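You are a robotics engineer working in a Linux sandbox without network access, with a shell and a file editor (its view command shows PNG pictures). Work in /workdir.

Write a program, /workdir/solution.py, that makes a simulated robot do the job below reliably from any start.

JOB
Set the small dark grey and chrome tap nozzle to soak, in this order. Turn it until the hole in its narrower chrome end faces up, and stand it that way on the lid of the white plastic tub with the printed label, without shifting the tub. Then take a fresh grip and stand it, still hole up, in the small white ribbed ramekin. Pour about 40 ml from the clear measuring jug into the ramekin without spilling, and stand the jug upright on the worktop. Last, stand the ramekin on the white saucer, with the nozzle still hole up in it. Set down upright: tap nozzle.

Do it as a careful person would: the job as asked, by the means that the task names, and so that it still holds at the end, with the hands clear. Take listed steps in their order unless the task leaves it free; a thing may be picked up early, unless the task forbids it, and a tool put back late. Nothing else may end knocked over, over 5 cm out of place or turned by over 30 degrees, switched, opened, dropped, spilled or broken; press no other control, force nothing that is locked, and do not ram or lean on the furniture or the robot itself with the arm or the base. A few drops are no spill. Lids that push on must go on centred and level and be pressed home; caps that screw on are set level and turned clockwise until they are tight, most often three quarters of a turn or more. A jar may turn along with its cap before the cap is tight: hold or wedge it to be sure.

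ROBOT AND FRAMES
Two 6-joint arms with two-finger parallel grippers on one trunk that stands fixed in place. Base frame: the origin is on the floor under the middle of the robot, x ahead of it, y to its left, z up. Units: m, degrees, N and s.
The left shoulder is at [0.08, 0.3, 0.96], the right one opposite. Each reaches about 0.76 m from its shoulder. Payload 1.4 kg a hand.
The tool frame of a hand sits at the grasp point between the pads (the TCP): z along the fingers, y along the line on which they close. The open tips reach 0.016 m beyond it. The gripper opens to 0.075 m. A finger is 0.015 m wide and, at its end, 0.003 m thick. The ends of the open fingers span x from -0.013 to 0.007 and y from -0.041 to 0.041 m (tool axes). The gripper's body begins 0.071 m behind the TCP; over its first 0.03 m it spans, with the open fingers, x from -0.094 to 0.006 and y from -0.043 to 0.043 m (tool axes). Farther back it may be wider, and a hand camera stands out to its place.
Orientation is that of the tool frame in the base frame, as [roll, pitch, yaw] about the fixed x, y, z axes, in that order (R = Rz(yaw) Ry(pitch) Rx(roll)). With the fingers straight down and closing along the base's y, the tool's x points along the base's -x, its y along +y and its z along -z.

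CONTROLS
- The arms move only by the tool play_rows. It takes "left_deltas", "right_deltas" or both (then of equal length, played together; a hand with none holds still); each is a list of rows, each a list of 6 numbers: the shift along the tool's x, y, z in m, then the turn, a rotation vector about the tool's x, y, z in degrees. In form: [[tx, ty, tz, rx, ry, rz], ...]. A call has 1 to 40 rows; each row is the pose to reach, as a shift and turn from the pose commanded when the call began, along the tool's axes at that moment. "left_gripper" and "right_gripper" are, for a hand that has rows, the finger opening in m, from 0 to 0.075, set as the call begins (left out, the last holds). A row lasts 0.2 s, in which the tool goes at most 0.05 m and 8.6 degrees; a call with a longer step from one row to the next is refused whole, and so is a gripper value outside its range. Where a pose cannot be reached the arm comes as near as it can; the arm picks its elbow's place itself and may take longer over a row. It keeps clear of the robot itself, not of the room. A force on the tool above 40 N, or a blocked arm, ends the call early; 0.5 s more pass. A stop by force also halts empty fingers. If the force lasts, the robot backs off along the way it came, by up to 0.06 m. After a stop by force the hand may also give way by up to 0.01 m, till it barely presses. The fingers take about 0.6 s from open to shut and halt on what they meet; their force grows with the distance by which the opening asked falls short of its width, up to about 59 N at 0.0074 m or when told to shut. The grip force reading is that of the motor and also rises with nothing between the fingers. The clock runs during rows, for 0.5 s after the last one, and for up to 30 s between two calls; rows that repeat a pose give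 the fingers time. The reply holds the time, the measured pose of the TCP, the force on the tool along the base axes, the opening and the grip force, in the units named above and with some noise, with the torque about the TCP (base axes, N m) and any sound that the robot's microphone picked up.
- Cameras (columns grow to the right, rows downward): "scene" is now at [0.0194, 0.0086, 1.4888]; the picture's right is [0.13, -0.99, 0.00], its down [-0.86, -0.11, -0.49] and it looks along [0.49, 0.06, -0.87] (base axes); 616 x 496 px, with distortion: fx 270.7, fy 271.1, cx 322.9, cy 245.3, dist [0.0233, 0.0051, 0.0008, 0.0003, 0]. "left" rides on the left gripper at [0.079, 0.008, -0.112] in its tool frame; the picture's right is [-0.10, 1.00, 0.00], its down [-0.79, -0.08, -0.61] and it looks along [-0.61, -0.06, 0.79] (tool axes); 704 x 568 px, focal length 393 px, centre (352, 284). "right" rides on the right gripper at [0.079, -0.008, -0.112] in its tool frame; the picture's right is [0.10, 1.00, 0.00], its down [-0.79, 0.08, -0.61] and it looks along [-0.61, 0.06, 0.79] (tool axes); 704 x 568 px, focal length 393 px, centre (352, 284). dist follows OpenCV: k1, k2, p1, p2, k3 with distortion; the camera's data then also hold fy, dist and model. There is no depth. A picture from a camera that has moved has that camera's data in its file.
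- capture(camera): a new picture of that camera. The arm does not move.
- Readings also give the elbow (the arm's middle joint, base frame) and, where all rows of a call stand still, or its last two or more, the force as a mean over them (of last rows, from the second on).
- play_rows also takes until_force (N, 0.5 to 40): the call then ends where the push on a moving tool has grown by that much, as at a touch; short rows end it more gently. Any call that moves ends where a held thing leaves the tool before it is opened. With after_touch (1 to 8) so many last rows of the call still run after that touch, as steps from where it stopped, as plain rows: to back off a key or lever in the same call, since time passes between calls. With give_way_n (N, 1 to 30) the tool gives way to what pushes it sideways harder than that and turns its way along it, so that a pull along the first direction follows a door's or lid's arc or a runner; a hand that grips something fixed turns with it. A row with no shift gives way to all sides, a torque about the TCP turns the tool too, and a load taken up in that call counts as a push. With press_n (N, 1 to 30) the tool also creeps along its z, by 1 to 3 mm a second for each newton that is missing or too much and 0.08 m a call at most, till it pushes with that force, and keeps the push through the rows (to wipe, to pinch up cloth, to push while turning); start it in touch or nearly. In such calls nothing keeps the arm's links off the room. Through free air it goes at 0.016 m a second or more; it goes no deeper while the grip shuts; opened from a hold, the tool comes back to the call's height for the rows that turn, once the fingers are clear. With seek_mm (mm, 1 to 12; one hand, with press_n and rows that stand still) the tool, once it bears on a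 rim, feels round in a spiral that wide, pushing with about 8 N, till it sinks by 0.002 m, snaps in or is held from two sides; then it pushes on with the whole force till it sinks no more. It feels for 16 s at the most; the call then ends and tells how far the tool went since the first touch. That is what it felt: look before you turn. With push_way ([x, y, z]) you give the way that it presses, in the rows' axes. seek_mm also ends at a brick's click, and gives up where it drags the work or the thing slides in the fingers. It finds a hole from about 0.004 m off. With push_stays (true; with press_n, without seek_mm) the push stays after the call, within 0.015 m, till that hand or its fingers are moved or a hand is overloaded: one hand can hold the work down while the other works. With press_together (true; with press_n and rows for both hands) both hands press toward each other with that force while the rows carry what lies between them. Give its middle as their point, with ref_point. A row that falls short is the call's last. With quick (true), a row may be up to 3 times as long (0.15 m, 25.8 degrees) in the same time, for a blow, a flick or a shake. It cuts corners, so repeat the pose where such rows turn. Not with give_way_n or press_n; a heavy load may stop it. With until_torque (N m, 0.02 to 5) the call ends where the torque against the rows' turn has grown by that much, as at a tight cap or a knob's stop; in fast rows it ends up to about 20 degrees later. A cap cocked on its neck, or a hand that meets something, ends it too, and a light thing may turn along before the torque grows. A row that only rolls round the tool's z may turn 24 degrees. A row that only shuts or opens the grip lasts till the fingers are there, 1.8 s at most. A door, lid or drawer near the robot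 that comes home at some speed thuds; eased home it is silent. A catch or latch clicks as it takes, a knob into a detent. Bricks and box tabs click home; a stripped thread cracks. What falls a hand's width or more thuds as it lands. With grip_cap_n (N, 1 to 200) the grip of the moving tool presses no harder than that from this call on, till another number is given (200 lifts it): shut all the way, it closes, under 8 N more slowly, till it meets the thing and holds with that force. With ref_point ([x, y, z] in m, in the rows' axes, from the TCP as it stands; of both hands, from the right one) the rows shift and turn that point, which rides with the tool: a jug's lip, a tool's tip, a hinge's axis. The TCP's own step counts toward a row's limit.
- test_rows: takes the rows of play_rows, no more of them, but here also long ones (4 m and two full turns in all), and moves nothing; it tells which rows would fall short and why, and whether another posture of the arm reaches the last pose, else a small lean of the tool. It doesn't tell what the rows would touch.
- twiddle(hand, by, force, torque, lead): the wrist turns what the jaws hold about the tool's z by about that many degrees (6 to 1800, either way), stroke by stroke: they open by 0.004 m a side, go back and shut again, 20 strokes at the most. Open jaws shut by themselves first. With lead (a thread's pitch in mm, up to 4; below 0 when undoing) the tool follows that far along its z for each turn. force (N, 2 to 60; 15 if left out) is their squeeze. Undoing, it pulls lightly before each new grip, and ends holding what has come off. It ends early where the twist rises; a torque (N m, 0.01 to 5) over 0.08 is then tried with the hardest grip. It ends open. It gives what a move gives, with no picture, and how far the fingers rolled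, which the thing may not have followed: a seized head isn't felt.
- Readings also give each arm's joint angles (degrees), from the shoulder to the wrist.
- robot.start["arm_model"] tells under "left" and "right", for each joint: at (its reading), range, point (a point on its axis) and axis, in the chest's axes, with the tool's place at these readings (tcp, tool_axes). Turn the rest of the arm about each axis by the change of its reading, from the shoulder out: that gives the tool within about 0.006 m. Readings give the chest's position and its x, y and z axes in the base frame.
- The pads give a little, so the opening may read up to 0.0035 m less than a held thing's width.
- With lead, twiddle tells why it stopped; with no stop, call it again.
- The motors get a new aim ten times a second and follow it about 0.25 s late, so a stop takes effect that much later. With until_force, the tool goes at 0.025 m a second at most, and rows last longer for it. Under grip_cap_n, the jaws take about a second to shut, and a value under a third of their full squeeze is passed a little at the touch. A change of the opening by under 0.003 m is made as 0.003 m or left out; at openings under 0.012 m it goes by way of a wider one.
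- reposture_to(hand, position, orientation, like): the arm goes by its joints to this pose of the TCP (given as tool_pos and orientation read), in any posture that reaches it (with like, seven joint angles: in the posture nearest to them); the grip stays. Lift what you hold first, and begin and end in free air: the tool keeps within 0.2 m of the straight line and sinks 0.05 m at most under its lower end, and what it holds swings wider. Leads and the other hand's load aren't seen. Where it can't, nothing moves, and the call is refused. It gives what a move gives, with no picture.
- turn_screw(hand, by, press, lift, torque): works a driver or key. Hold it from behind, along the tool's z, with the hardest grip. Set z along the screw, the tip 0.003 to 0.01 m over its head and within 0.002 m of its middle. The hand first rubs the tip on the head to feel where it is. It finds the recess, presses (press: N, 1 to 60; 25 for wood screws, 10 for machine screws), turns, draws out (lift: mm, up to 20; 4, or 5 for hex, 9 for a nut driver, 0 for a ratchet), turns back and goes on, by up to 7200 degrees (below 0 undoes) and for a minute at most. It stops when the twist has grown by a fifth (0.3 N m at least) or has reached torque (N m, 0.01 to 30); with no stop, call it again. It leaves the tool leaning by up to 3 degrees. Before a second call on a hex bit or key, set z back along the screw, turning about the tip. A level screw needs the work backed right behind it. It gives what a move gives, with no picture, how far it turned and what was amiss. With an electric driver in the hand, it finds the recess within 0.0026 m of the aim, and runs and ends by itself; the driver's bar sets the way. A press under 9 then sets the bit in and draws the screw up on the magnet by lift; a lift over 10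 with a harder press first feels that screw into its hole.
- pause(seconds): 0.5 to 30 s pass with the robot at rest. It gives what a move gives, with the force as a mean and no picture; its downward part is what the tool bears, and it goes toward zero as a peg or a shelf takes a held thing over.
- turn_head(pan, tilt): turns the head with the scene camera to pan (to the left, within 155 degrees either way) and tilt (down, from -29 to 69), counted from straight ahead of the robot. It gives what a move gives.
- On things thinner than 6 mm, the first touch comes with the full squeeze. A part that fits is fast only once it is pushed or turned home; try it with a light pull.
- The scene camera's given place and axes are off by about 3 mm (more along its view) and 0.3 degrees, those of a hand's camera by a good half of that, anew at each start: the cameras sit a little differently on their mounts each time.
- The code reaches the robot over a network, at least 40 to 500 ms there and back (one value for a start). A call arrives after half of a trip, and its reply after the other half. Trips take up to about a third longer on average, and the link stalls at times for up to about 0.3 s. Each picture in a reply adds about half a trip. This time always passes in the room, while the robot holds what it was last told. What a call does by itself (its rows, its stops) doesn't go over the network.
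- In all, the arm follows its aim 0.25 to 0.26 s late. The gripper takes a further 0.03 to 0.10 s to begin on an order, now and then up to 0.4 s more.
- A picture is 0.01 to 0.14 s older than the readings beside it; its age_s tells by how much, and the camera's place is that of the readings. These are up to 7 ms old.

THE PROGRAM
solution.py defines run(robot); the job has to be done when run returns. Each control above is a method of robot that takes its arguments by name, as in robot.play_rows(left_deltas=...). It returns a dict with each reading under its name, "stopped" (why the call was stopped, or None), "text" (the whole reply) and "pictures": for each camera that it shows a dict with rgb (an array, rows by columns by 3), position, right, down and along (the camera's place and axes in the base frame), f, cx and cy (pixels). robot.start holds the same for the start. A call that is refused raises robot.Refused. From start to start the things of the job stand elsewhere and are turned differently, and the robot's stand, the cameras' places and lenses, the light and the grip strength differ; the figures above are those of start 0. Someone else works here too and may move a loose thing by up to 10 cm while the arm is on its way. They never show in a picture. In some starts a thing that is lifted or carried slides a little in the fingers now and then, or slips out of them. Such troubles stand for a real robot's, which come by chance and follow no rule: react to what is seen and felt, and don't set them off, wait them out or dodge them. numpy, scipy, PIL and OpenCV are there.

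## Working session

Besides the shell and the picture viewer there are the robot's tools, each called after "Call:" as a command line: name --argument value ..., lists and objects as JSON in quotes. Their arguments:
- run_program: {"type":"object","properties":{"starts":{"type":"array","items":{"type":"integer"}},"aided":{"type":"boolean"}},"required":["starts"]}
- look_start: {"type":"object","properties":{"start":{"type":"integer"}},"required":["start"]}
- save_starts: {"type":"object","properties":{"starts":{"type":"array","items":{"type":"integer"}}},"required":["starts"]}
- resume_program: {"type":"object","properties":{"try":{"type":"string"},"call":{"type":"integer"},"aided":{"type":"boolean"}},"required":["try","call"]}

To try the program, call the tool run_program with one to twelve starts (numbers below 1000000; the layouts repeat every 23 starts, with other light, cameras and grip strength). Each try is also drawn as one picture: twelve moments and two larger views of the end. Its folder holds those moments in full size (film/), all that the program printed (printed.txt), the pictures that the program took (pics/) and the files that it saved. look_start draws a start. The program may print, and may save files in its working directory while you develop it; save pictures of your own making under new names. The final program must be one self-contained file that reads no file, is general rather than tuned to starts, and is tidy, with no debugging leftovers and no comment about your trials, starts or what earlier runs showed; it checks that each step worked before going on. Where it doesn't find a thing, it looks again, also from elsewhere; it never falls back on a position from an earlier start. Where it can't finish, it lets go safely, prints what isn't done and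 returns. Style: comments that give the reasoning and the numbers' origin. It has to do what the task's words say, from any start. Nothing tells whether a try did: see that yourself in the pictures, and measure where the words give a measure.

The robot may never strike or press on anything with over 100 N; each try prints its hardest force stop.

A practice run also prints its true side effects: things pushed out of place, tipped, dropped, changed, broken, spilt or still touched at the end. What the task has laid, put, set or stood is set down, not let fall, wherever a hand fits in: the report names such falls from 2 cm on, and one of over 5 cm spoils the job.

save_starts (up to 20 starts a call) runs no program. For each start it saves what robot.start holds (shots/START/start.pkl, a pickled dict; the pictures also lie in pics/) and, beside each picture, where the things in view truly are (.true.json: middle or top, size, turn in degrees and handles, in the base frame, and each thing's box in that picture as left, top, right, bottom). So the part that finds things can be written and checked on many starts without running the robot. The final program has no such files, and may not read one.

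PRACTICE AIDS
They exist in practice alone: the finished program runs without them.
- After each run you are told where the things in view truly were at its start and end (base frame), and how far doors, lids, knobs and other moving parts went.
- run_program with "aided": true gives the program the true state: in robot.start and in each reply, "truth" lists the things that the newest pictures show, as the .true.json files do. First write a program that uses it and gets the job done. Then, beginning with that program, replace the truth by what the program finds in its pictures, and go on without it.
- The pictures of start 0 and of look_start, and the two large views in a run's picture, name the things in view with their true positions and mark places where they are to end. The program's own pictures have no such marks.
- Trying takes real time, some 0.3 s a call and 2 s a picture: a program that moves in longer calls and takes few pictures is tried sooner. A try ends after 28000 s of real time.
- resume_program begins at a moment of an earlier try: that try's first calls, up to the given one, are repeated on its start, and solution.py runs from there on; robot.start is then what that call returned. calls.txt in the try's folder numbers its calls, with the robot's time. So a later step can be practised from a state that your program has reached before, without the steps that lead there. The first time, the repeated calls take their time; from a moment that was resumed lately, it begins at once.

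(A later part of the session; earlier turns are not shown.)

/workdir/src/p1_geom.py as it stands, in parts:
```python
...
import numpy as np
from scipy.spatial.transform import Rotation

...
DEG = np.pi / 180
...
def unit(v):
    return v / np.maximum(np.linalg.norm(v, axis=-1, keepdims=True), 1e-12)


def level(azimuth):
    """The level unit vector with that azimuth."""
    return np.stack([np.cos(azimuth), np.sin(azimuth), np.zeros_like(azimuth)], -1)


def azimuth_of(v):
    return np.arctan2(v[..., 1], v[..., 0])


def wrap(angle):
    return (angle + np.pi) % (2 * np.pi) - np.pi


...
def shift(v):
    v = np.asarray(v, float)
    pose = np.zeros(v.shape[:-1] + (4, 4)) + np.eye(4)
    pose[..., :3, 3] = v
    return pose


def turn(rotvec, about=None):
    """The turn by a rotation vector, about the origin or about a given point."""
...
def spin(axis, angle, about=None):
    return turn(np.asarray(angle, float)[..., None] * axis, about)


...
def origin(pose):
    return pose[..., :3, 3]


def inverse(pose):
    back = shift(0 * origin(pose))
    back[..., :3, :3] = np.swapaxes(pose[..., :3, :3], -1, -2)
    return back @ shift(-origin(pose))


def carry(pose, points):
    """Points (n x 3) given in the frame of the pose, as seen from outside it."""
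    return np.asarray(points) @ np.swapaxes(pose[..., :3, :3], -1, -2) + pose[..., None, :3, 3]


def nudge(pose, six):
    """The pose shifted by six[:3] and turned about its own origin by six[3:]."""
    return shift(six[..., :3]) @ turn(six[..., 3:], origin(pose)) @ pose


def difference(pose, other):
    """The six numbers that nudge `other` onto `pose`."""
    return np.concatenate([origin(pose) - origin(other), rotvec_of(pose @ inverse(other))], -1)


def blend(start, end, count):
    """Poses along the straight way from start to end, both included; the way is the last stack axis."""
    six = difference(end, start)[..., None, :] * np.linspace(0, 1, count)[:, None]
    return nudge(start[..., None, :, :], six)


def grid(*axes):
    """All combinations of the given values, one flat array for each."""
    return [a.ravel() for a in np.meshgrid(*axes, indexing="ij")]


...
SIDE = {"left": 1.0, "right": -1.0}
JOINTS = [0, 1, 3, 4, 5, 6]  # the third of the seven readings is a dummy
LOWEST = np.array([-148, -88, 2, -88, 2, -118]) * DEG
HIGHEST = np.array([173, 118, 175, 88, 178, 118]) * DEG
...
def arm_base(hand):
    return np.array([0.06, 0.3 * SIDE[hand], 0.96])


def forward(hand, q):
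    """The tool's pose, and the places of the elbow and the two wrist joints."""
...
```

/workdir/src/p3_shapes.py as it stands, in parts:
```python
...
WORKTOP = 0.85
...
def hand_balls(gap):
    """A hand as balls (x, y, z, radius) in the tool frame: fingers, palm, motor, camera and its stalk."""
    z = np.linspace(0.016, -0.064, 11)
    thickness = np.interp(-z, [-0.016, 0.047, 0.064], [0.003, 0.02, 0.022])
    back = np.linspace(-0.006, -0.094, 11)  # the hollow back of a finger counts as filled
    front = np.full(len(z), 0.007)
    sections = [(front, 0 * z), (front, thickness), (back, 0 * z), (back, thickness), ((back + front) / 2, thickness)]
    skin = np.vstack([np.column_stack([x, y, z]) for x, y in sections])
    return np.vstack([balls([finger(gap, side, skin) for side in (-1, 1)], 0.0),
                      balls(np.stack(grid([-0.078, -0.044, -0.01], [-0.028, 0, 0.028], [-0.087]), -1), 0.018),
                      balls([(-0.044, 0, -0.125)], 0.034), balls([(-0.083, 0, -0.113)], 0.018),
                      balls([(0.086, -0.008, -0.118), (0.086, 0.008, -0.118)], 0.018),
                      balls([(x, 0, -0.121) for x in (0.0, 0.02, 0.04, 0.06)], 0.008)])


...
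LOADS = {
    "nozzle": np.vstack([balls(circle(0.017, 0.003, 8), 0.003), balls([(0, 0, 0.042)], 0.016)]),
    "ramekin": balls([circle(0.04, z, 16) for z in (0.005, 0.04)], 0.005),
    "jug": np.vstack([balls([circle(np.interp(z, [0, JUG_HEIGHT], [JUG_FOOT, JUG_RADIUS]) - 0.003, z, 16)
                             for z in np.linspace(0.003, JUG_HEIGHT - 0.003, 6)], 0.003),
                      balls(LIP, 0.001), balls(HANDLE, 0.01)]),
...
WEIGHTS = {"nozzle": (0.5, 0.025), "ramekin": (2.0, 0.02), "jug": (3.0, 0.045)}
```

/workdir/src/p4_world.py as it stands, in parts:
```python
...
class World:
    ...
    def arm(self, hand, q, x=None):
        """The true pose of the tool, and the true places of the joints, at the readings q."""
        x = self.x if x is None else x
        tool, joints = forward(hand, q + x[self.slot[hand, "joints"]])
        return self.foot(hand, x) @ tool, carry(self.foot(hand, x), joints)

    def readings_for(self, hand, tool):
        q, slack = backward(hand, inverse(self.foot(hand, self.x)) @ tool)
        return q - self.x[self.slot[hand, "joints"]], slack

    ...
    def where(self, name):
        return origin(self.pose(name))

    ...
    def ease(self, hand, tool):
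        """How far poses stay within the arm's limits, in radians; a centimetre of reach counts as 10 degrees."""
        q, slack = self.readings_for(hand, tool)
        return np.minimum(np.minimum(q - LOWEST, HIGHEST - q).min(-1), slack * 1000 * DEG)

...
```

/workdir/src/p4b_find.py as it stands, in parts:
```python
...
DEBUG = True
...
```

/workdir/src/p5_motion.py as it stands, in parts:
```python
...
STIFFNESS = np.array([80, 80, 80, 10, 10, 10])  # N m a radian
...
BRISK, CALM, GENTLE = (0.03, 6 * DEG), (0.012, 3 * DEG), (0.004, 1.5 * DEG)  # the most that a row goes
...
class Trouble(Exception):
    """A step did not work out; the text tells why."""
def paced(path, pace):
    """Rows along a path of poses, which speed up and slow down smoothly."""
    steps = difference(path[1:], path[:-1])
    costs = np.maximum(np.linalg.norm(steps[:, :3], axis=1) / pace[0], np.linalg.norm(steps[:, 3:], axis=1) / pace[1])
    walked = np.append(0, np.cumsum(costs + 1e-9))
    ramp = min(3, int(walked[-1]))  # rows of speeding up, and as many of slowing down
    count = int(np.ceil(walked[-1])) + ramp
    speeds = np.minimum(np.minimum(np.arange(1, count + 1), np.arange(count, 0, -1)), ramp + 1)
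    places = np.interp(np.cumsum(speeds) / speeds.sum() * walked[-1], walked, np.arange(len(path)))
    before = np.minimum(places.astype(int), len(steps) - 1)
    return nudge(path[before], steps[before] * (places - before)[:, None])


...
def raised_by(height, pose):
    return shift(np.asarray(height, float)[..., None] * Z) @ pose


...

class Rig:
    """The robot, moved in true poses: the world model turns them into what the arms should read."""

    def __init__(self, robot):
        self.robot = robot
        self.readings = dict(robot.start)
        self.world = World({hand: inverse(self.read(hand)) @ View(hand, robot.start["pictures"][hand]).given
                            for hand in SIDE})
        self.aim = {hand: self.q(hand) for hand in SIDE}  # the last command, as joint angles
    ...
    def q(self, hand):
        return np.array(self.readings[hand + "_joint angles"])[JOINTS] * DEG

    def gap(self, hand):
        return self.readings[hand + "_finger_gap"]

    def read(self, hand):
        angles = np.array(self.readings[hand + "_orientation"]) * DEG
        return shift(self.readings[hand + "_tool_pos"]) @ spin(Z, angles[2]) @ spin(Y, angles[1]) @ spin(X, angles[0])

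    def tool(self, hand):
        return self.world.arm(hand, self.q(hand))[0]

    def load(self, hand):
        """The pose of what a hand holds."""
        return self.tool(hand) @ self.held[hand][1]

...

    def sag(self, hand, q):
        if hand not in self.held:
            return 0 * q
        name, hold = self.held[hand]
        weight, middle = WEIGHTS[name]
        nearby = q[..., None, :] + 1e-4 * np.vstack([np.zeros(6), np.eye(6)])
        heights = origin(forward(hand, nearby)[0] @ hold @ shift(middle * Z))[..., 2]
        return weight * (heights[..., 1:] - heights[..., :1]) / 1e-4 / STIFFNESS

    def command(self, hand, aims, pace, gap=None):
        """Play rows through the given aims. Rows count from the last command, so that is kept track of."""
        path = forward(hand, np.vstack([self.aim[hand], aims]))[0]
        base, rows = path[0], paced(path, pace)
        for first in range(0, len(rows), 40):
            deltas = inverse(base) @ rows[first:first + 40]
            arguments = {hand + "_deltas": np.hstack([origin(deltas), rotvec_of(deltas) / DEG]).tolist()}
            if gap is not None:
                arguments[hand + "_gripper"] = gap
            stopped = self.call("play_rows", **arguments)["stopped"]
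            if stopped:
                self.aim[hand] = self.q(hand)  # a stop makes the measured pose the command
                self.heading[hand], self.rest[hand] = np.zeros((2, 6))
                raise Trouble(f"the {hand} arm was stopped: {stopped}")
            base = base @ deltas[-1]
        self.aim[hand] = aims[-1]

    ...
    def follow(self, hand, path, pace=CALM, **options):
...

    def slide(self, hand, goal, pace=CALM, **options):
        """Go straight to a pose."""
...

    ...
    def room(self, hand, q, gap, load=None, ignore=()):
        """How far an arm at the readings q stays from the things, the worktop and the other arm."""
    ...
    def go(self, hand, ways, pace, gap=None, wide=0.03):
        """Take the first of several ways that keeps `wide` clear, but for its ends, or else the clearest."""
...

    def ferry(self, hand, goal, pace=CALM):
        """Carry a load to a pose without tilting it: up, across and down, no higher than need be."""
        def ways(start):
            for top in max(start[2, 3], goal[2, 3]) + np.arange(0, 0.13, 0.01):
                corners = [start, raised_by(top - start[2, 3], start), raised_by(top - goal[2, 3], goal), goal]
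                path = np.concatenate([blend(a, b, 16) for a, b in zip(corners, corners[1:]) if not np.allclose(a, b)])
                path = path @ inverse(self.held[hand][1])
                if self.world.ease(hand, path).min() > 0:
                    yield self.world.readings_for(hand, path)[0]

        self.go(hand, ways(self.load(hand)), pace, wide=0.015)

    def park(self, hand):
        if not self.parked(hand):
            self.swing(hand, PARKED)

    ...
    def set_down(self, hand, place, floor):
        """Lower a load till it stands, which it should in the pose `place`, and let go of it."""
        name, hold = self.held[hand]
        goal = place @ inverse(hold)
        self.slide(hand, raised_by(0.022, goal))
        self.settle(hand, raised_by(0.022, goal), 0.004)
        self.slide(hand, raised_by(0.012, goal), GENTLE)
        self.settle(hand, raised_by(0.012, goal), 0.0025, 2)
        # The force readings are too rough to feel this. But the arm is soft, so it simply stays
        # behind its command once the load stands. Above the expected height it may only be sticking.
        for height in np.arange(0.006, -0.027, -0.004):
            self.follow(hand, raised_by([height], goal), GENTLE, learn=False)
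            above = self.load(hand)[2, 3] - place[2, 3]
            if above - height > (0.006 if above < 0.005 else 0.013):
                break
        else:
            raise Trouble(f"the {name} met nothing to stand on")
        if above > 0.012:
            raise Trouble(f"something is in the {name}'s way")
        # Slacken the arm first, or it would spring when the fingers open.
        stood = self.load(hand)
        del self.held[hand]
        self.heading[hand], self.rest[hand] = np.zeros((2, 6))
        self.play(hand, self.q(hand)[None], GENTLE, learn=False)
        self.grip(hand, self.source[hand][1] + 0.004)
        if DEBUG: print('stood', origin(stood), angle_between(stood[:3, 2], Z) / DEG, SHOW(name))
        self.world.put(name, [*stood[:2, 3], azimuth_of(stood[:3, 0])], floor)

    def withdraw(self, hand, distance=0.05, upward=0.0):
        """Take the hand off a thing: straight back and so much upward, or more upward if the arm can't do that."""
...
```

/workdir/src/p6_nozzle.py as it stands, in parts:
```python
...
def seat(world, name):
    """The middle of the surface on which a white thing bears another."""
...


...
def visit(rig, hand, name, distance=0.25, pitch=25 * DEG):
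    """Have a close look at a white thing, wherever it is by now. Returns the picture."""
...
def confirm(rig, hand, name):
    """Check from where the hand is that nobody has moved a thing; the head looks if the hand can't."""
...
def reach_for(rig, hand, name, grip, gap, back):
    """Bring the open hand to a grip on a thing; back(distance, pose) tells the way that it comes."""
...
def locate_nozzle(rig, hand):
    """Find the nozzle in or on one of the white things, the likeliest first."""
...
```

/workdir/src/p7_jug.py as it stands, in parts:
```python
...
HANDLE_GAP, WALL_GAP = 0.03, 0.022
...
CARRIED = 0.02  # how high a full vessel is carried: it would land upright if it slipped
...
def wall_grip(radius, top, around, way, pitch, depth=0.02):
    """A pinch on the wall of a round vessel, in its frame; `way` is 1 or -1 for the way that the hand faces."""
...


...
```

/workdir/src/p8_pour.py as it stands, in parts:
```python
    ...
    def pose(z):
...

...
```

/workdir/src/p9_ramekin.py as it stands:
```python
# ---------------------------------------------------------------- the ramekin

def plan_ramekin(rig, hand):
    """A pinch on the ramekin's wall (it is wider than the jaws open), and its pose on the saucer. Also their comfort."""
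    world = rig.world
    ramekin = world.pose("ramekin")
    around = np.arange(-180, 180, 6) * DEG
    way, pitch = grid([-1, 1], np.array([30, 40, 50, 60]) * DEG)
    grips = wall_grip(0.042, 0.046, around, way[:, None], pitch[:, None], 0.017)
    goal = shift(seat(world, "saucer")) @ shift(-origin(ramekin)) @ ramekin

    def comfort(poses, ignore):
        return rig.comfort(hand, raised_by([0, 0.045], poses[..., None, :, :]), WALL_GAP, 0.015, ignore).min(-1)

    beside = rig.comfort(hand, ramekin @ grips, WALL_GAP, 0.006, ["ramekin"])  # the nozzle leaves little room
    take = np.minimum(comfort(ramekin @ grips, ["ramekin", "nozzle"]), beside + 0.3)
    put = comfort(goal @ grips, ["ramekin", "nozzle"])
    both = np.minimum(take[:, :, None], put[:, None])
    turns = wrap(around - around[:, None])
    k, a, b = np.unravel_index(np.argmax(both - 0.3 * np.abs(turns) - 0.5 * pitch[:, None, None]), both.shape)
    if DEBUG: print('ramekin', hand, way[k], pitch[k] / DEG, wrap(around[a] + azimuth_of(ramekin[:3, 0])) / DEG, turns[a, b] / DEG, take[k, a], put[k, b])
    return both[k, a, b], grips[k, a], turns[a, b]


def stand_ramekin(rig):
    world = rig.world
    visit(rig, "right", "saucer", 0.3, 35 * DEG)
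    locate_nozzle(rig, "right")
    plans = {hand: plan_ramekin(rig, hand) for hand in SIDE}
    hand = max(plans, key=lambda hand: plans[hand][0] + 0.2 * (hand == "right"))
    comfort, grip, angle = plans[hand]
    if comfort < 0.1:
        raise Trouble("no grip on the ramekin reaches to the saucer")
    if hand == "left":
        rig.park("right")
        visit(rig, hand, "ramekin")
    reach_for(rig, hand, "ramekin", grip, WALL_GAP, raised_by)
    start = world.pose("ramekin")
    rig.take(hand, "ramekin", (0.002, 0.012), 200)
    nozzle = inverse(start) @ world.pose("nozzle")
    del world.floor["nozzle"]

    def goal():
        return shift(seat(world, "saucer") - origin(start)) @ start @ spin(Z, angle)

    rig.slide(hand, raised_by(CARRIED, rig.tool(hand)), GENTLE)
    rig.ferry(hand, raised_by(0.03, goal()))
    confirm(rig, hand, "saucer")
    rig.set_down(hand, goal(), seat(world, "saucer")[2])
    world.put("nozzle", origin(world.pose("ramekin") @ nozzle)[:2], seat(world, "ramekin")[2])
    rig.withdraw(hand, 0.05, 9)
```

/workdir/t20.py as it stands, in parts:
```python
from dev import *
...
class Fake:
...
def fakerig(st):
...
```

```bash
cd /workdir && python3 - <<'E'
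import re
s=open('src/p5_motion.py').read()
old=s[s.index('    def ferry(self'):s.index('    def park(self')]
new='''    def ferry(self, hand, goal, pace=CALM):
        """Carry a load to a pose without tilting it, as low as can be."""
        def ways(start):
            for offsets in detours(origin(goal) - origin(start), 24):
                middle = shift(offsets) @ blend(start, goal, 24)
                path = np.concatenate([blend(start, middle[0], 8), middle[1:-1], blend(middle[-1], goal, 8)])
                path = path @ inverse(self.held[hand][1])
                if self.world.ease(hand, path).min() > 0:
                    yield self.world.readings_for(hand, path)[0]

        self.go(hand, ways(self.load(hand)), pace, wide=0.02)

'''
s=s.replace(old,new)
s=s.replace('''class Rig:''','''def detours(way, count, heights=(0, 0.02, 0.05, 0.08, 0.1)):
    """Offsets from a straight way: bows to either side, and then the same higher up."""
    bow = np.sin(np.linspace(0, np.pi, count))[:, None] * unit(np.cross(Z, way))
    return [height * Z + side * bow for height in heights for side in (0, 0.03, -0.03, 0.06, -0.06, 0.09, -0.09, 0.12, -0.12)]


class Rig:''')
s=s.replace("walked = np.append(0, np.cumsum(costs + 1e-9))","walked = np.append(0, np.cumsum(costs + 1e-9))")
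open('src/p5_motion.py','w').write(s)
s=open('src/p9_ramekin.py').read()
old=s[s.index('def plan_ramekin'):s.index('def stand_ramekin')]
new='''OVER_SAUCER = 0.034  # clears the saucer's rim by 1.4 cm


def plan_ramekin(rig, hand):
    """A pinch on the ramekin's wall (it is wider than the jaws open), and a turn on its way to the saucer.

    Returns their merit, their comfort, the grip and the turn.
    """
    world = rig.world
    ramekin = world.pose("ramekin")
    step, count = 8 * DEG, 12
    around = np.arange(0, 2 * np.pi - step / 2, step)
    way, pitch = grid([-1, 1], np.array([25, 35, 45, 52, 57]) * DEG)
    grips = wall_grip(0.042, 0.046, around, way[:, None], pitch[:, None], 0.017)
    tools, across_to = ramekin @ grips, seat(world, "saucer") - origin(ramekin)

    def comfort(poses, ignore, wanted=0.012):
        return rig.comfort(hand, poses, WALL_GAP, wanted, ["ramekin", *ignore])

    take = np.minimum(comfort(raised_by([0, 0.045], tools[:, :, None]), ["nozzle"]).min(-1),
                      comfort(tools, [], 0.006) + 0.3)  # the nozzle leaves little room
    put = comfort(raised_by([0, 0.035], shift(across_to) @ tools[:, :, None]), ["nozzle"]).min(-1)
    # For each first angle and each turn, the angles that the grip passes through on the way.
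    turns = np.arange(-14, 15)
    parts = np.linspace(0, 1, count)
    passed = np.round(np.arange(len(around))[:, None, None] + turns[:, None] * parts).astype(int) % len(around)
    ends = np.minimum(take[:, :, None], put[:, passed[..., -1]])
    best = -np.inf, -1.0, None, None
    for offsets in detours(across_to, count, (0, 0.08)):
        cost = 2 * np.abs(offsets[:, :2]).max() + 6 * offsets[0, 2]
        if ends.max() - cost < best[0]:
            continue
        moves = shift(offsets + parts[:, None] * across_to * [1, 1, 0] + OVER_SAUCER * Z)
        ignore = ["nozzle", "saucer", "worktop"]
        own = world.room(carry(moves @ ramekin, LOADS["ramekin"][:, :3]), LOADS["ramekin"][:, 3], ["ramekin", *ignore])
        if own[1:-1].min() < 0.005:
            continue
        along = comfort(moves @ tools[:, :, None], ignore, 0.025)[:, passed, np.arange(count)].min(-1)
        whole = np.minimum(np.minimum(ends, along), own[1:-1].min() / 0.025)
        merit = whole - cost - 0.15 * np.abs(turns * step) - 0.3 * pitch[:, None, None]
        k, a, t = np.unravel_index(np.argmax(merit), merit.shape)
        if merit[k, a, t] > best[0]:
            best = merit[k, a, t], whole[k, a, t], grips[k, a], turns[t] * step
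            if DEBUG: note = hand, way[k], pitch[k] / DEG, wrap(around[a] + azimuth_of(ramekin[:3, 0])) / DEG, turns[t] * step / DEG, take[k, a], put[k, passed[a, t, -1]], along[k, a, t], own[1:-1].min(), offsets[count // 2]
    if DEBUG and best[2] is not None: print('ramekin', *[np.round(v, 2) if not isinstance(v, str) else v for v in note])
    return best


'''
s=s.replace(old,new)
open('src/p9_ramekin.py','w').write(s)
E
cat > t36.py <<'E'
from t20 import *
def setq(rig,h,q): a=np.zeros(7); a[JOINTS]=q/DEG; rig.readings[h+'_joint angles']=a
for st in range(23):
    rig=fakerig(st); W=rig.world; W.host='ramekin'; W.lying=False; W.put('nozzle',W.where('ramekin')[:2],.858); W.x[W.slot['jug'][2]]=100*DEG; print('--',st); t=time.time()
    plans={h:plan_ramekin(rig,h) for h in SIDE}; h=max(plans,key=lambda h:plans[h][0]+.2*(h=='right')); m,c,g,a=plans[h]; t=time.time()-t
    S=W.pose('ramekin'); setq(rig,h,W.readings_for(h,raised_by(OVER_SAUCER,S@g))[0]); rig.readings[h+'_finger_gap']=.007; rig.held[h]='ramekin',inverse(g); del W.floor['ramekin'],W.floor['nozzle']
    def play(hand,way,*a): print('    way top %.3f room %.3f'%((W.arm(h,way)[0]@inverse(g))[:,2,3].max()-.85,rig.room(h,way,.007,rig.held[h],['saucer']).min()),h,round(t,1))
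    rig.play=play
    try: rig.ferry(h,raised_by(OVER_SAUCER-.006,shift(seat(W,'saucer')-origin(S))@S@spin(Z,a)))
    except Trouble as e: print(e)
E
python3 t36.py 2>&1 | grep -v "left.* -[01]\.[0-9]* " 
```

```text
-- 0
ramekin left -1 57.0 64.0 0.0 0.8 0.82 0.94 0.04 [0. 0. 0.]
ramekin right 1 57.0 -112.0 0.0 0.8 0.42 0.44 0.07 [0.01 0.03 0.  ]
    way top 0.054 room 0.034 left 3.9
-- 1
ramekin left -1 57.0 80.0 0.0 0.8 0.76 0.88 0.04 [0. 0. 0.]
ramekin right 1 57.0 -96.0 0.0 0.8 0.3 0.36 0.04 [0. 0. 0.]
    way top 0.054 room 0.034 left 1.5
-- 2
ramekin left -1 57.0 72.0 0.0 0.8 -6.28 -6.18 0.03 [0. 0. 0.]
ramekin right -1 57.0 104.0 16.0 0.8 1.0 0.48 0.09 [0.06 0.07 0.  ]
    way top 0.114 room 0.031 right 2.4
-- 3
ramekin left -1 52.0 80.0 0.0 0.8 1.0 1.0 0.06 [0. 0. 0.]
ramekin right -1 57.0 144.0 -24.0 0.8 0.65 0.55 0.05 [0.03 0.05 0.  ]
    way top 0.054 room 0.029 left 3.5
-- 4
ramekin left 1 57.0 -136.0 0.0 0.8 0.15 0.28 0.09 [0. 0. 0.]
ramekin right -1 57.0 136.0 0.0 0.8 1.0 0.64 0.11 [0.05 0.03 0.  ]
    way top 0.054 room 0.019 right 1.9
-- 5
ramekin left 1 57.0 -136.0 0.0 0.8 -2.24 -2.12 0.07 [0. 0. 0.]
ramekin right 1 52.0 -32.0 -48.0 0.8 1.0 0.84 0.07 [0. 0. 0.]
    way top 0.054 room 0.025 right 2.2
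-- 6
ramekin right 1 52.0 -120.0 0.0 0.8 1.0 0.84 0.06 [0. 0. 0.]
    way top 0.054 room 0.021 right 2.0
-- 7
ramekin left -1 57.0 72.0 0.0 0.8 -7.96 -7.86 0.01 [0. 0. 0.]
ramekin right -1 57.0 104.0 0.0 0.8 0.8 0.92 0.05 [0.04 0.08 0.  ]
    way top 0.054 room 0.016 right 1.5
-- 8
ramekin left -1 45.0 64.0 0.0 0.8 0.96 1.0 0.03 [0. 0. 0.]
ramekin right -1 45.0 104.0 0.0 0.8 1.0 1.0 0.03 [0. 0. 0.]
    way top 0.054 room 0.032 right 2.1
-- 9
ramekin left -1 52.0 48.0 0.0 0.8 0.81 0.95 0.04 [0. 0. 0.]
ramekin right -1 52.0 104.0 0.0 0.8 0.86 1.0 0.04 [0. 0. 0.]
    way top 0.054 room 0.034 right 2.1
-- 10
ramekin left 1 57.0 -144.0 0.0 0.8 0.81 0.84 0.03 [0.01 0.03 0.  ]
ramekin right -1 57.0 96.0 0.0 0.8 0.56 0.69 0.03 [0.01 0.03 0.  ]
    way top 0.054 room 0.021 left 2.0
-- 11
ramekin left 1 57.0 -136.0 0.0 0.8 -4.56 -4.46 0.01 [0.03 0.05 0.  ]
ramekin right 1 57.0 -80.0 0.0 0.8 0.25 -0.28 0.05 [0.06 0.1  0.  ]
the right arm finds no clear way
-- 12
ramekin left 1 57.0 -136.0 0.0 0.8 -3.22 -3.11 0.02 [0.02 0.03 0.  ]
ramekin right 1 52.0 -120.0 24.0 0.8 -0.32 -0.49 0.04 [0.03 0.05 0.  ]
the right arm finds no clear way
-- 13
ramekin left -1 57.0 80.0 0.0 0.8 0.76 0.88 0.1 [0. 0. 0.]
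ramekin right -1 57.0 120.0 0.0 0.8 0.48 0.6 0.1 [0. 0. 0.]
    way top 0.054 room 0.034 left 1.9
-- 14
ramekin left -1 57.0 72.0 0.0 0.8 -2.21 -2.09 0.01 [0. 0. 0.]
ramekin right -1 57.0 136.0 0.0 0.8 1.0 1.0 0.02 [0.   0.   0.08]
    way top 0.114 room 0.023 right 2.6
-- 15
ramekin left 1 57.0 -136.0 0.0 0.8 -3.24 -3.13 0.02 [0. 0. 0.]
ramekin right -1 57.0 128.0 -24.0 0.8 1.0 0.76 0.05 [0.04 0.08 0.  ]
    way top 0.054 room 0.018 right 2.0
-- 16
ramekin left 1 57.0 -136.0 0.0 0.8 1.0 1.0 0.05 [0. 0. 0.]
ramekin right -1 57.0 120.0 16.0 0.8 0.58 -0.0 0.04 [0.03 0.05 0.  ]
    way top 0.054 room 0.034 left 2.1
-- 17
ramekin left 1 57.0 -136.0 0.0 0.8 -2.53 -2.41 0.04 [0. 0. 0.]
ramekin right 1 57.0 -104.0 0.0 0.8 -0.21 -0.08 0.04 [0. 0. 0.]
the right arm finds no clear way
-- 18
ramekin left -1 52.0 48.0 0.0 0.8 0.81 0.95 0.1 [0. 0. 0.]
ramekin right -1 52.0 104.0 0.0 0.8 0.86 1.0 0.1 [0. 0. 0.]
    way top 0.054 room 0.034 right 2.3
-- 19
ramekin right -1 57.0 112.0 40.0 0.8 -0.14 -0.35 0.06 [0.04 0.08 0.  ]
the right arm finds no clear way
-- 20
ramekin left -1 57.0 72.0 0.0 0.8 0.24 0.36 0.06 [0. 0. 0.]
ramekin right -1 45.0 88.0 0.0 0.8 1.0 1.0 0.06 [0. 0. 0.]
    way top 0.054 room 0.034 right 2.2
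-- 21
ramekin left 1 57.0 -144.0 0.0 0.8 1.0 0.92 0.05 [0. 0. 0.]
ramekin right -1 45.0 88.0 0.0 0.8 1.0 1.0 0.05 [0. 0. 0.]
    way top 0.054 room 0.033 right 3.1
-- 22
ramekin left 1 57.0 -136.0 0.0 0.8 -3.66 -3.55 0.09 [0. 0. 0.]
ramekin right -1 57.0 96.0 16.0 0.8 0.9 1.0 0.09 [0. 0. 0.]
    way top 0.054 room 0.026 right 2.8
```

```bash
cd /workdir && python3 - <<'E'
s=open('src/p5_motion.py').read()
old=s[s.index('def detours'):s.index('class Rig:')]
new='''def detours(way, count):
    """Offsets from a straight way, the low ones first: bows to either side, and arches that peak early or late."""
    parts = np.linspace(0, 1, count)[:, None]
    bow = np.sin(np.pi * parts) * unit(np.cross(Z, way))
    arches = [np.interp(parts, [0, peak - 0.15, peak + 0.15, 1], [0, height, height, 0]) * Z
              for height in (0.03, 0.06, 0.085) for peak in (0.25, 0.5, 0.7)]
    return [arch + side * bow for arch in [0, *arches] for side in (0, 0.03, -0.03, 0.06, -0.06, 0.1, -0.1)]


'''
s=s.replace(old,new)
old=s[s.index('    def ferry(self'):s.index('    def park(self')]
new='''    def ferry(self, hand, goal, pace=CALM):
        """Carry a load to a pose without tilting it, as low as can be."""
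        start, hold = self.load(hand), self.held[hand][1]
        paths = [shift(offsets) @ blend(start, goal, 30) @ inverse(hold) for offsets in detours(origin(goal) - origin(start), 30)]
        ways = (self.world.readings_for(hand, path)[0] for path in paths if self.world.ease(hand, path).min() > 0)
        self.go(hand, ways, pace, wide=0.02)

'''
s=s.replace(old,new)
open('src/p5_motion.py','w').write(s)
s=open('src/p9_ramekin.py').read()
s=s.replace("detours(across_to, count, (0, 0.08))","detours(across_to, count)").replace("6 * offsets[0, 2]","6 * offsets[:, 2].max()").replace("step, count = 8 * DEG, 12","step, count = 8 * DEG, 16")
open('src/p9_ramekin.py','w').write(s)
E
python3 t36.py 2>&1 | grep -v "left.* -[0-9]\.[0-9]* " 
```

```text
-- 0
ramekin left -1 57.0 64.0 0.0 0.8 0.82 0.94 0.04 [0. 0. 0.]
ramekin right 1 57.0 -112.0 0.0 0.8 0.42 0.44 0.07 [0.01 0.03 0.  ]
    way top 0.064 room 0.034 left 12.8
-- 1
ramekin left -1 57.0 80.0 0.0 0.8 0.76 0.88 0.04 [0. 0. 0.]
ramekin right 1 57.0 -96.0 0.0 0.8 0.3 0.36 0.04 [0. 0. 0.]
    way top 0.064 room 0.034 left 5.6
-- 2
ramekin right 1 52.0 -96.0 0.0 0.8 0.69 0.68 0.03 [0.   0.   0.06]
    way top 0.094 room 0.018 right 6.3
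-- 3
ramekin left -1 52.0 80.0 0.0 0.8 1.0 1.0 0.06 [0. 0. 0.]
ramekin right 1 57.0 -96.0 0.0 0.8 0.42 0.36 0.06 [0.01 0.03 0.  ]
    way top 0.064 room 0.029 left 10.2
-- 4
ramekin left 1 57.0 -136.0 0.0 0.8 0.15 0.28 0.09 [0. 0. 0.]
ramekin right -1 57.0 136.0 0.0 0.8 1.0 0.63 0.1 [0.05 0.03 0.  ]
    way top 0.064 room 0.019 right 6.7
-- 5
ramekin right 1 52.0 -32.0 -48.0 0.8 1.0 1.0 0.07 [0. 0. 0.]
    way top 0.064 room 0.025 right 5.7
-- 6
ramekin right 1 52.0 -120.0 0.0 0.8 1.0 0.84 0.06 [0. 0. 0.]
    way top 0.064 room 0.021 right 5.3
-- 7
ramekin right -1 57.0 112.0 0.0 0.8 1.0 0.84 0.05 [0.04 0.09 0.  ]
    way top 0.064 room 0.021 right 4.3
-- 8
ramekin left -1 45.0 64.0 0.0 0.8 0.96 1.0 0.03 [0. 0. 0.]
ramekin right -1 45.0 104.0 0.0 0.8 1.0 1.0 0.03 [0. 0. 0.]
    way top 0.064 room 0.032 right 3.3
-- 9
ramekin left -1 52.0 48.0 0.0 0.8 0.81 0.95 0.04 [0. 0. 0.]
ramekin right -1 52.0 104.0 0.0 0.8 0.86 1.0 0.04 [0. 0. 0.]
    way top 0.064 room 0.034 right 4.0
-- 10
ramekin left 1 57.0 -144.0 0.0 0.8 0.81 0.8 0.03 [0.01 0.03 0.  ]
ramekin right -1 57.0 96.0 0.0 0.8 0.56 0.69 0.03 [0.01 0.03 0.  ]
    way top 0.064 room 0.021 left 6.4
-- 11
ramekin right -1 57.0 128.0 0.0 0.8 0.37 0.26 0.01 [0.03 0.05 0.06]
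    way top 0.094 room 0.006 right 2.7
-- 12
ramekin right -1 57.0 112.0 24.0 0.8 0.7 0.36 0.02 [0.02 0.03 0.06]
    way top 0.119 room 0.019 right 3.6
-- 13
ramekin left -1 57.0 80.0 0.0 0.8 0.76 0.88 0.1 [0. 0. 0.]
ramekin right -1 57.0 120.0 0.0 0.8 0.48 0.6 0.1 [0. 0. 0.]
    way top 0.064 room 0.034 left 5.8
-- 14
ramekin right -1 52.0 88.0 56.0 0.8 1.0 0.81 0.03 [0.02 0.02 0.06]
    way top 0.094 room 0.017 right 5.4
-- 15
ramekin right 1 57.0 -112.0 0.0 0.8 0.77 0.6 0.04 [0.03 0.05 0.  ]
    way top 0.064 room 0.015 right 6.2
-- 16
ramekin left 1 57.0 -136.0 0.0 0.8 1.0 1.0 0.05 [0. 0. 0.]
ramekin right -1 57.0 120.0 16.0 0.8 0.58 -0.0 0.04 [0.03 0.05 0.  ]
    way top 0.064 room 0.034 left 6.0
-- 17
ramekin right 1 57.0 -104.0 0.0 0.8 -0.21 -0.08 0.04 [0. 0. 0.]
the right arm finds no clear way
-- 18
ramekin left -1 52.0 48.0 0.0 0.8 0.81 0.95 0.1 [0. 0. 0.]
ramekin right -1 52.0 104.0 0.0 0.8 0.86 1.0 0.1 [0. 0. 0.]
    way top 0.064 room 0.034 right 5.2
-- 19
ramekin right 1 57.0 -72.0 8.0 0.75 0.24 -0.16 0.02 [0.   0.   0.06]
the right arm finds no clear way
-- 20
ramekin left -1 57.0 72.0 0.0 0.8 0.24 0.36 0.06 [0. 0. 0.]
ramekin right -1 45.0 88.0 0.0 0.8 1.0 1.0 0.06 [0. 0. 0.]
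    way top 0.064 room 0.034 right 7.2
-- 21
ramekin left 1 57.0 -144.0 0.0 0.8 1.0 0.92 0.05 [0. 0. 0.]
ramekin right -1 45.0 88.0 0.0 0.8 1.0 1.0 0.05 [0. 0. 0.]
    way top 0.064 room 0.034 right 5.1
-- 22
ramekin right -1 57.0 96.0 16.0 0.8 0.9 1.0 0.09 [0. 0. 0.]
    way top 0.064 room 0.025 right 4.7
```

```bash
cd /workdir && cat > t37.py <<'E'
from t20 import *
for st in (11,12,17,19,2,7):
    rig=fakerig(st); W=rig.world; print('--',st,W.where('saucer'),W.where('tub'),W.where('bowl'))
    around=np.arange(-180,180,2)*DEG
    for way in(-1,1):
      for p in (52,57,60,63):
        g=wall_grip(.042,.046,around,way,p*DEG,.015); T=shift(seat(W,'saucer'))@g
        q,sl=W.readings_for('right',T); e=np.minimum(q-LOWEST,HIGHEST-q).min(-1)/DEG; room=rig.room('right',q,WALL_GAP,None,['ramekin'])
        sc=np.minimum(np.minimum(sl,room),e/1000); k=sc.argmax(); print(way,p,'az',round(azimuth_of(T[k,:3,2])/DEG),'slack %.0f room %.0f lim %.0f'%(sl[k]*1e3,room[k]*1e3,e[k]),end=' | ')
      print()
E
python3 t37.py
```

```text
-- 11 [ 0.723 -0.094  0.85 ] [ 0.537 -0.038  0.85 ] [ 0.55 -0.3   0.85]
-1 52 az 34 slack -1 room 17 lim 12 | -1 57 az 34 slack 16 room 16 lim 40 | -1 60 az 34 slack 24 room 12 lim 47 | -1 63 az 24 slack 30 room 3 lim 51 | 
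1 52 az 0 slack -1 room 17 lim 12 | 1 57 az 0 slack 16 room 16 lim 40 | 1 60 az 0 slack 24 room 12 lim 47 | 1 63 az 24 slack 18 room 3 lim 42 | 
-- 12 [ 0.709 -0.077  0.85 ] [ 0.499 -0.061  0.85 ] [ 0.55 -0.3   0.85]
-1 52 az 36 slack 7 room 17 lim 31 | -1 57 az 34 slack 23 room 16 lim 46 | -1 60 az 40 slack 32 room 12 lim 52 | -1 63 az 32 slack 40 room 3 lim 57 | 
1 52 az 2 slack 7 room 17 lim 31 | 1 57 az 2 slack 23 room 16 lim 46 | 1 60 az 18 slack 26 room 12 lim 48 | 1 63 az 28 slack 23 room 3 lim 46 | 
-- 17 [ 0.709 -0.055  0.85 ] [ 0.534 -0.132  0.85 ] [ 0.55 -0.3   0.85]
-1 52 az 20 slack -9 room -9 lim 12 | -1 57 az 16 slack 4 room 8 lim 26 | -1 60 az 14 slack 10 room 12 lim 35 | -1 63 az 64 slack 10 room 3 lim 34 | 
1 52 az -12 slack -7 room -8 lim 12 | 1 57 az -16 slack 4 room 6 lim 26 | 1 60 az -18 slack 10 room 11 lim 34 | 1 63 az -20 slack 14 room 3 lim 39 | 
-- 19 [ 0.699 -0.057  0.85 ] [ 0.532 -0.097  0.85 ] [ 0.55 -0.3   0.85]
-1 52 az 56 slack 0 room 4 lim 14 | -1 57 az 60 slack 10 room 9 lim 35 | -1 60 az 66 slack 8 room 9 lim 33 | -1 63 az 2 slack 9 room 3 lim 34 | 
1 52 az 24 slack -1 room 2 lim 12 | 1 57 az 28 slack 11 room 14 lim 35 | 1 60 az 28 slack 20 room 12 lim 43 | 1 63 az 34 slack 19 room 3 lim 43 | 
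-- 2 [ 0.716 -0.154  0.85 ] [ 0.474 -0.095  0.85 ] [ 0.55 -0.35  0.85]
-1 52 az 18 slack 17 room 17 lim 41 | -1 57 az 2 slack 17 room 16 lim 42 | -1 60 az 0 slack 23 room 12 lim 46 | -1 63 az 6 slack 40 room 3 lim 57 | 
1 52 az -16 slack 17 room 17 lim 41 | 1 57 az -30 slack 16 room 16 lim 41 | 1 60 az -30 slack 24 room 12 lim 47 | 1 63 az -10 slack 53 room 3 lim 64 | 
-- 7 [ 0.732 -0.176  0.85 ] [ 0.485 -0.18   0.85 ] [ 0.55 -0.4   0.85]
-1 52 az 28 slack 10 room 17 lim 34 | -1 57 az 8 slack 16 room 16 lim 41 | -1 60 az 22 slack 35 room 12 lim 54 | -1 63 az -4 slack 17 room 3 lim 42 | 
1 52 az -6 slack 10 room 17 lim 34 | 1 57 az -24 slack 17 room 16 lim 41 | 1 60 az 20 slack 17 room 12 lim 41 | 1 63 az -40 slack 5 room 3 lim 28 | 
```

```bash
cd /workdir && python3 - <<'E'
s=open('src/p1_geom.py').read()
s=s.replace("from scipy.spatial.transform import Rotation","from scipy.ndimage import gaussian_filter1d, minimum_filter\nfrom scipy.spatial.transform import Rotation")
open('src/p1_geom.py','w').write(s)

s=open('src/p3_shapes.py').read()
s=s.replace("thickness = np.interp(-z, [-0.016, 0.047, 0.064], [0.003, 0.02, 0.022])","thickness = np.interp(-z, [-0.016, 0.014, 0.047, 0.064], [0.003, 0.007, 0.02, 0.022])")
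open('src/p3_shapes.py','w').write(s)

s=open('src/p5_motion.py').read()
old=s[s.index('def detours'):s.index('class Rig:')]
new='''def cheapest_way(cost, start, goal):
    """The chain of neighbouring cells with the least sum of costs, as rows of indices; and that sum."""
    total = np.full(cost.shape, np.inf)
    total[goal] = 0
    for _ in range(2 * sum(cost.shape)):
        total = np.minimum(total, minimum_filter(total, 3) + cost)
    steps = np.stack(grid(*[[-1, 0, 1]] * cost.ndim), -1)
    chain = [start]
    while 0 < total[tuple(chain[-1])] < np.inf:
        near = np.clip(chain[-1] + steps, 0, np.array(cost.shape) - 1)
        chain.append(near[total[tuple(near.T)].argmin()])
    return np.array(chain), total[start]


'''
s=s.replace(old,new)
old=s[s.index('    def ferry(self'):s.index('    def park(self')]
new='''    def route(self, hand, load, start, goal, ignore=()):
        """A way for an upright load between two poses, round things rather than over them. Also its cost."""
        whole = difference(goal, start)
        count = int(np.ceil(max(np.linalg.norm(whole[:3]) / 0.02, np.linalg.norm(whole[3:]) / (10 * DEG), 1)))
        sideways = level(azimuth_of(whole) + np.pi / 2)

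        def poses(along, aside, up, twist):  # in cells of 2 cm, 1.5 cm and 10 degrees
            off = np.column_stack([0.02 * (aside - 6)[:, None] * sideways + 0.015 * up[:, None] * Z, (twist - 3)[:, None] * 10 * DEG * Z])
            return nudge(nudge(start, along[:, None] / count * whole), off) @ inverse(load[1])

        shape = count + 1, 13, 8, 7
        _, aside, up, twist = cells = grid(*map(np.arange, shape))
        comfort = self.comfort(hand, poses(*cells), 0.01, 0.025, ["worktop", *ignore], load)
        cost = 1 + 2.5 * up + 0.1 * (np.abs(aside - 6) + np.abs(twist - 3)) + 40 * (1 - comfort) ** 3
        cost[comfort < 0.1] = np.inf
        chain, total = cheapest_way(cost.reshape(shape), (0, 6, 0, 3), (count, 6, 0, 3))
        chain = np.pad(chain, [(2, 2), (0, 0)], "edge")
        return poses(*gaussian_filter1d(chain.astype(float), 0.6, 0, mode="nearest").T), total

    def ferry(self, hand, goal, pace=CALM):
        path, cost = self.route(hand, self.held[hand], self.load(hand), goal)
        if not np.isfinite(cost):
            raise Trouble(f"there is no clear way for the {self.held[hand][0]}")
        self.follow(hand, path, pace)

'''
s=s.replace(old,new)
old=s[s.index('    def sag(self'):s.index('    def command(self')]
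new='''    def give(self, hand, q):
        """The lead that each joint needs for each newton of the load's weight."""
        name, hold = self.held[hand]
        nearby = q[..., None, :] + 1e-4 * np.vstack([np.zeros(6), np.eye(6)])
        heights = origin(forward(hand, nearby)[0] @ hold @ shift(WEIGHTS[name][1] * Z))[..., 2]
        return (heights[..., 1:] - heights[..., :1]) / 1e-4 / STIFFNESS

    def sag(self, hand, q):
        return WEIGHTS[self.held[hand][0]][0] * self.give(hand, q) if hand in self.held else 0 * q

'''
s=s.replace(old,new)
old=s[s.index("        # The force readings are too rough"):s.index("        # Slacken the arm first")]
new='''        self.slide(hand, goal, GENTLE, learn=False)
        # The force readings are too rough to feel the touch. But the arm is soft, so it stays behind
        # once the load stands. Easing its lead presses straight down, where a lower aim would shove.
        for _ in range(6):
            above = self.load(hand)[2, 3] - place[2, 3]
            q = self.world.readings_for(hand, raised_by(above, goal))[0]
            give = self.give(hand, q)
            self.play(hand, q[None] - 0.005 * give / (STIFFNESS * give ** 2).sum(), GENTLE, learn=False)
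            if DEBUG: print('   press', (origin(self.load(hand)) - origin(place)) * 1e3, round(above * 1e3, 1))
            if self.load(hand)[2, 3] - place[2, 3] > above - 0.0015:
                break
        else:
            raise Trouble(f"the {name} met nothing to stand on")
        if above > 0.012:
            raise Trouble(f"something is in the {name}'s way")
'''
s=s.replace(old,new)
open('src/p5_motion.py','w').write(s)

open('src/p9_ramekin.py','w').write('''# ---------------------------------------------------------------- the ramekin

OVER_SAUCER = 0.028  # so far above its seat the ramekin clears the saucer's rim by 1.4 cm


def plan_ramekin(rig, hand, way):
    """A pinch on the ramekin's wall (it is wider than the jaws open), and its pose on the saucer.

    Returns their merit, the grip, and that pose from the saucer's seat.
    """
    world = rig.world
    ramekin, middle = world.pose("ramekin"), seat(world, "saucer")
    around = np.arange(-180, 180, 3) * DEG
    pitch = np.array([30, 40, 48, 53, 57, 60]) * DEG  # beyond these the camera would touch the worktop
    grips = wall_grip(0.042, 0.046, around, way, pitch[:, None], 0.015)

    def comfort(poses, ignore, wanted):
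        return rig.comfort(hand, poses, WALL_GAP, wanted, ["ramekin", *ignore])

    tools = ramekin @ grips
    take = np.minimum(comfort(raised_by([0, 0.045], tools[:, :, None]), ["nozzle"], 0.012).min(-1),
                      comfort(tools, [], 0.006) + 0.3)  # the nozzle leaves little room
    # The saucer may be at the very end of the arm's reach. Its well leaves the ramekin some play.
    short = np.array([0, 0.004, 0.008])
    places = shift(-short[:, None] * level(azimuth_of(middle - arm_base(hand)))) @ shift(-origin(ramekin)) @ ramekin
    tools = shift(middle) @ places @ grips[:, :, None]
    put = comfort(raised_by([0, OVER_SAUCER], tools[..., None, :, :]), ["nozzle"], 0.015).min(-1) - 30 * short
    turns = wrap(around - around[:, None])
    both = np.minimum(take[:, :, None], put.max(-1)[:, None])
    merit = both - 0.1 * np.abs(turns) - 0.3 * pitch[:, None, None]
    k, a, b = np.unravel_index(np.argmax(merit), merit.shape)
    if both[k, a, b] < 0.1:
        return -np.inf, None, None
    place = places[put[k, b].argmax()] @ spin(Z, turns[a, b])
    path, cost = rig.route(hand, ("ramekin", inverse(grips[k, a])), raised_by(CARRIED, ramekin),
                        shift(middle + OVER_SAUCER * Z) @ place, ["ramekin", "nozzle"])
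    if DEBUG: print(f"ramekin {hand} {way} p{pitch[k] / DEG:.0f} turn {turns[a, b] / DEG:.0f} take {take[k, a]:.2f} put {put[k, b].max():.2f} short {short[put[k, b].argmax()]} cost {cost:.0f} top {(path @ inverse(grips[k, a]))[:, 2, 3].max() - WORKTOP:.3f} room {rig.room(hand, world.readings_for(hand, path)[0], .01, ('ramekin', inverse(grips[k, a])), ['ramekin', 'nozzle', 'saucer', 'worktop']).min():.3f} ease {world.ease(hand, path).min() / DEG:.1f}")
    return merit[k, a, b] - cost / 300, grips[k, a], place


def stand_ramekin(rig):
    world = rig.world
    visit(rig, "right", "saucer", 0.3, 35 * DEG)
    locate_nozzle(rig, "right")
    plans = [(*plan_ramekin(rig, hand, way), hand) for hand in SIDE for way in (-1, 1)]
    merit, grip, place, hand = max(plans, key=lambda plan: plan[0] + 0.15 * (plan[3] == "right"))
    if not np.isfinite(merit):
        raise Trouble("no grip on the ramekin reaches to the saucer")
    if hand == "left":
        rig.park("right")
        visit(rig, hand, "ramekin")
    reach_for(rig, hand, "ramekin", grip, WALL_GAP, raised_by)
    start = world.pose("ramekin")
    rig.take(hand, "ramekin", (0.002, 0.012), 200)
    nozzle = inverse(start) @ world.pose("nozzle")
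    del world.floor["nozzle"]
    rig.slide(hand, raised_by(CARRIED, rig.tool(hand)), GENTLE)
    rig.ferry(hand, shift(seat(world, "saucer") + OVER_SAUCER * Z) @ place)
    confirm(rig, hand, "saucer")
    rig.set_down(hand, shift(seat(world, "saucer")) @ place, seat(world, "saucer")[2])
    world.put("nozzle", origin(world.pose("ramekin") @ nozzle)[:2], seat(world, "ramekin")[2])
    rig.withdraw(hand, 0.05, 9)
''')
E
sed -i 's/sideways = level(azimuth_of(whole) + np.pi \/ 2)/sideways = level(azimuth_of(whole[:3]) + np.pi \/ 2)/' src/p5_motion.py
cat > t36.py <<'E'
from t20 import *
for st in map(int,sys.argv[1:]) if sys.argv[1:] else range(23):
    rig=fakerig(st); W=rig.world; W.host='ramekin'; W.lying=False; W.put('nozzle',W.where('ramekin')[:2],.858); W.x[W.slot['jug'][2]]=100*DEG; t=time.time()
    plans=[(*plan_ramekin(rig, hand, way), hand,way) for hand in SIDE for way in (-1, 1)]
    p=max(plans, key=lambda plan: plan[0] + 0.15 * (plan[3] == "right")); print('--',st,p[3:],round(p[0],2),round(time.time()-t,1))
E
python3 t36.py 0 2 4 7 11 12 14 16 17 19
```

```text
ramekin left -1 p57 turn 0 take 1.00 put 1.00 short 0.0 cost 27 top 0.047 room 0.044 ease 16.7
ramekin left 1 p57 turn 0 take 1.00 put 1.00 short 0.0 cost 27 top 0.047 room 0.043 ease 16.3
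ramekin right -1 p57 turn 0 take 1.00 put 1.00 short 0.0 cost 69 top 0.046 room 0.003 ease 6.6
ramekin right 1 p57 turn 0 take 1.00 put 1.00 short 0.0 cost 69 top 0.043 room 0.002 ease 7.0
-- 0 ('right', 1) 0.47 10.0
ramekin right -1 p53 turn 0 take 1.00 put 1.00 short 0.0 cost 75 top 0.088 room 0.009 ease 15.9
ramekin right 1 p53 turn 0 take 1.00 put 1.00 short 0.0 cost 76 top 0.088 room 0.010 ease 15.0
-- 2 ('right', -1) 0.47 4.4
ramekin left -1 p57 turn 0 take 0.94 put 0.63 short 0.008 cost 24 top 0.046 room 0.018 ease 13.1
ramekin left 1 p57 turn 0 take 1.00 put 0.63 short 0.008 cost 24 top 0.046 room 0.024 ease 13.1
ramekin right -1 p48 turn 0 take 1.00 put 1.00 short 0.0 cost 53 top 0.074 room 0.014 ease 19.1
ramekin right 1 p48 turn 0 take 1.00 put 1.00 short 0.0 cost 53 top 0.074 room 0.015 ease 20.0
-- 4 ('right', 1) 0.57 4.3
ramekin right -1 p57 turn 0 take 1.00 put 1.00 short 0.0 cost 29 top 0.047 room 0.025 ease 14.1
ramekin right 1 p57 turn 0 take 1.00 put 1.00 short 0.0 cost 30 top 0.047 room 0.022 ease 13.4
-- 7 ('right', -1) 0.6 4.7
ramekin right -1 p57 turn 0 take 1.00 put 0.76 short 0.008 cost 102 top 0.102 room 0.016 ease 15.4
ramekin right 1 p57 turn 0 take 1.00 put 0.76 short 0.008 cost 101 top 0.099 room 0.011 ease 15.3
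-- 11 ('right', 1) 0.12 5.5
ramekin right -1 p57 turn 0 take 1.00 put 1.00 short 0.0 cost 93 top 0.102 room 0.019 ease 16.7
ramekin right 1 p57 turn 0 take 1.00 put 1.00 short 0.0 cost 93 top 0.102 room 0.017 ease 16.7
-- 12 ('right', -1) 0.39 4.2
ramekin right -1 p48 turn 0 take 1.00 put 1.00 short 0.0 cost 50 top 0.073 room 0.010 ease 19.3
ramekin right 1 p48 turn 30 take 1.00 put 1.00 short 0.0 cost 46 top 0.073 room 0.015 ease 18.4
-- 14 ('right', -1) 0.58 3.5
ramekin left -1 p57 turn -9 take 1.00 put 1.00 short 0.0 cost 24 top 0.046 room 0.020 ease 16.4
ramekin left 1 p57 turn 0 take 1.00 put 1.00 short 0.0 cost 24 top 0.045 room 0.024 ease 17.3
ramekin right -1 p57 turn 0 take 1.00 put 0.93 short 0.0 cost 108 top 0.102 room 0.010 ease 14.0
ramekin right 1 p57 turn 15 take 1.00 put 1.00 short 0.0 cost 104 top 0.102 room 0.010 ease 11.4
-- 16 ('left', 1) 0.62 4.0
ramekin right -1 p60 turn 0 take 0.46 put 0.48 short 0.004 cost 30 top 0.046 room 0.009 ease 9.5
ramekin right 1 p60 turn 0 take 0.46 put 0.35 short 0.004 cost 30 top 0.047 room 0.009 ease 7.0
-- 17 ('right', -1) 0.05 3.8
ramekin right -1 p60 turn 0 take 0.46 put 0.47 short 0.0 cost 120 top 0.104 room 0.007 ease 10.2
ramekin right 1 p57 turn 9 take 0.83 put 0.49 short 0.004 cost 122 top 0.099 room 0.005 ease 8.9
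-- 19 ('right', 1) -0.23 3.1
```

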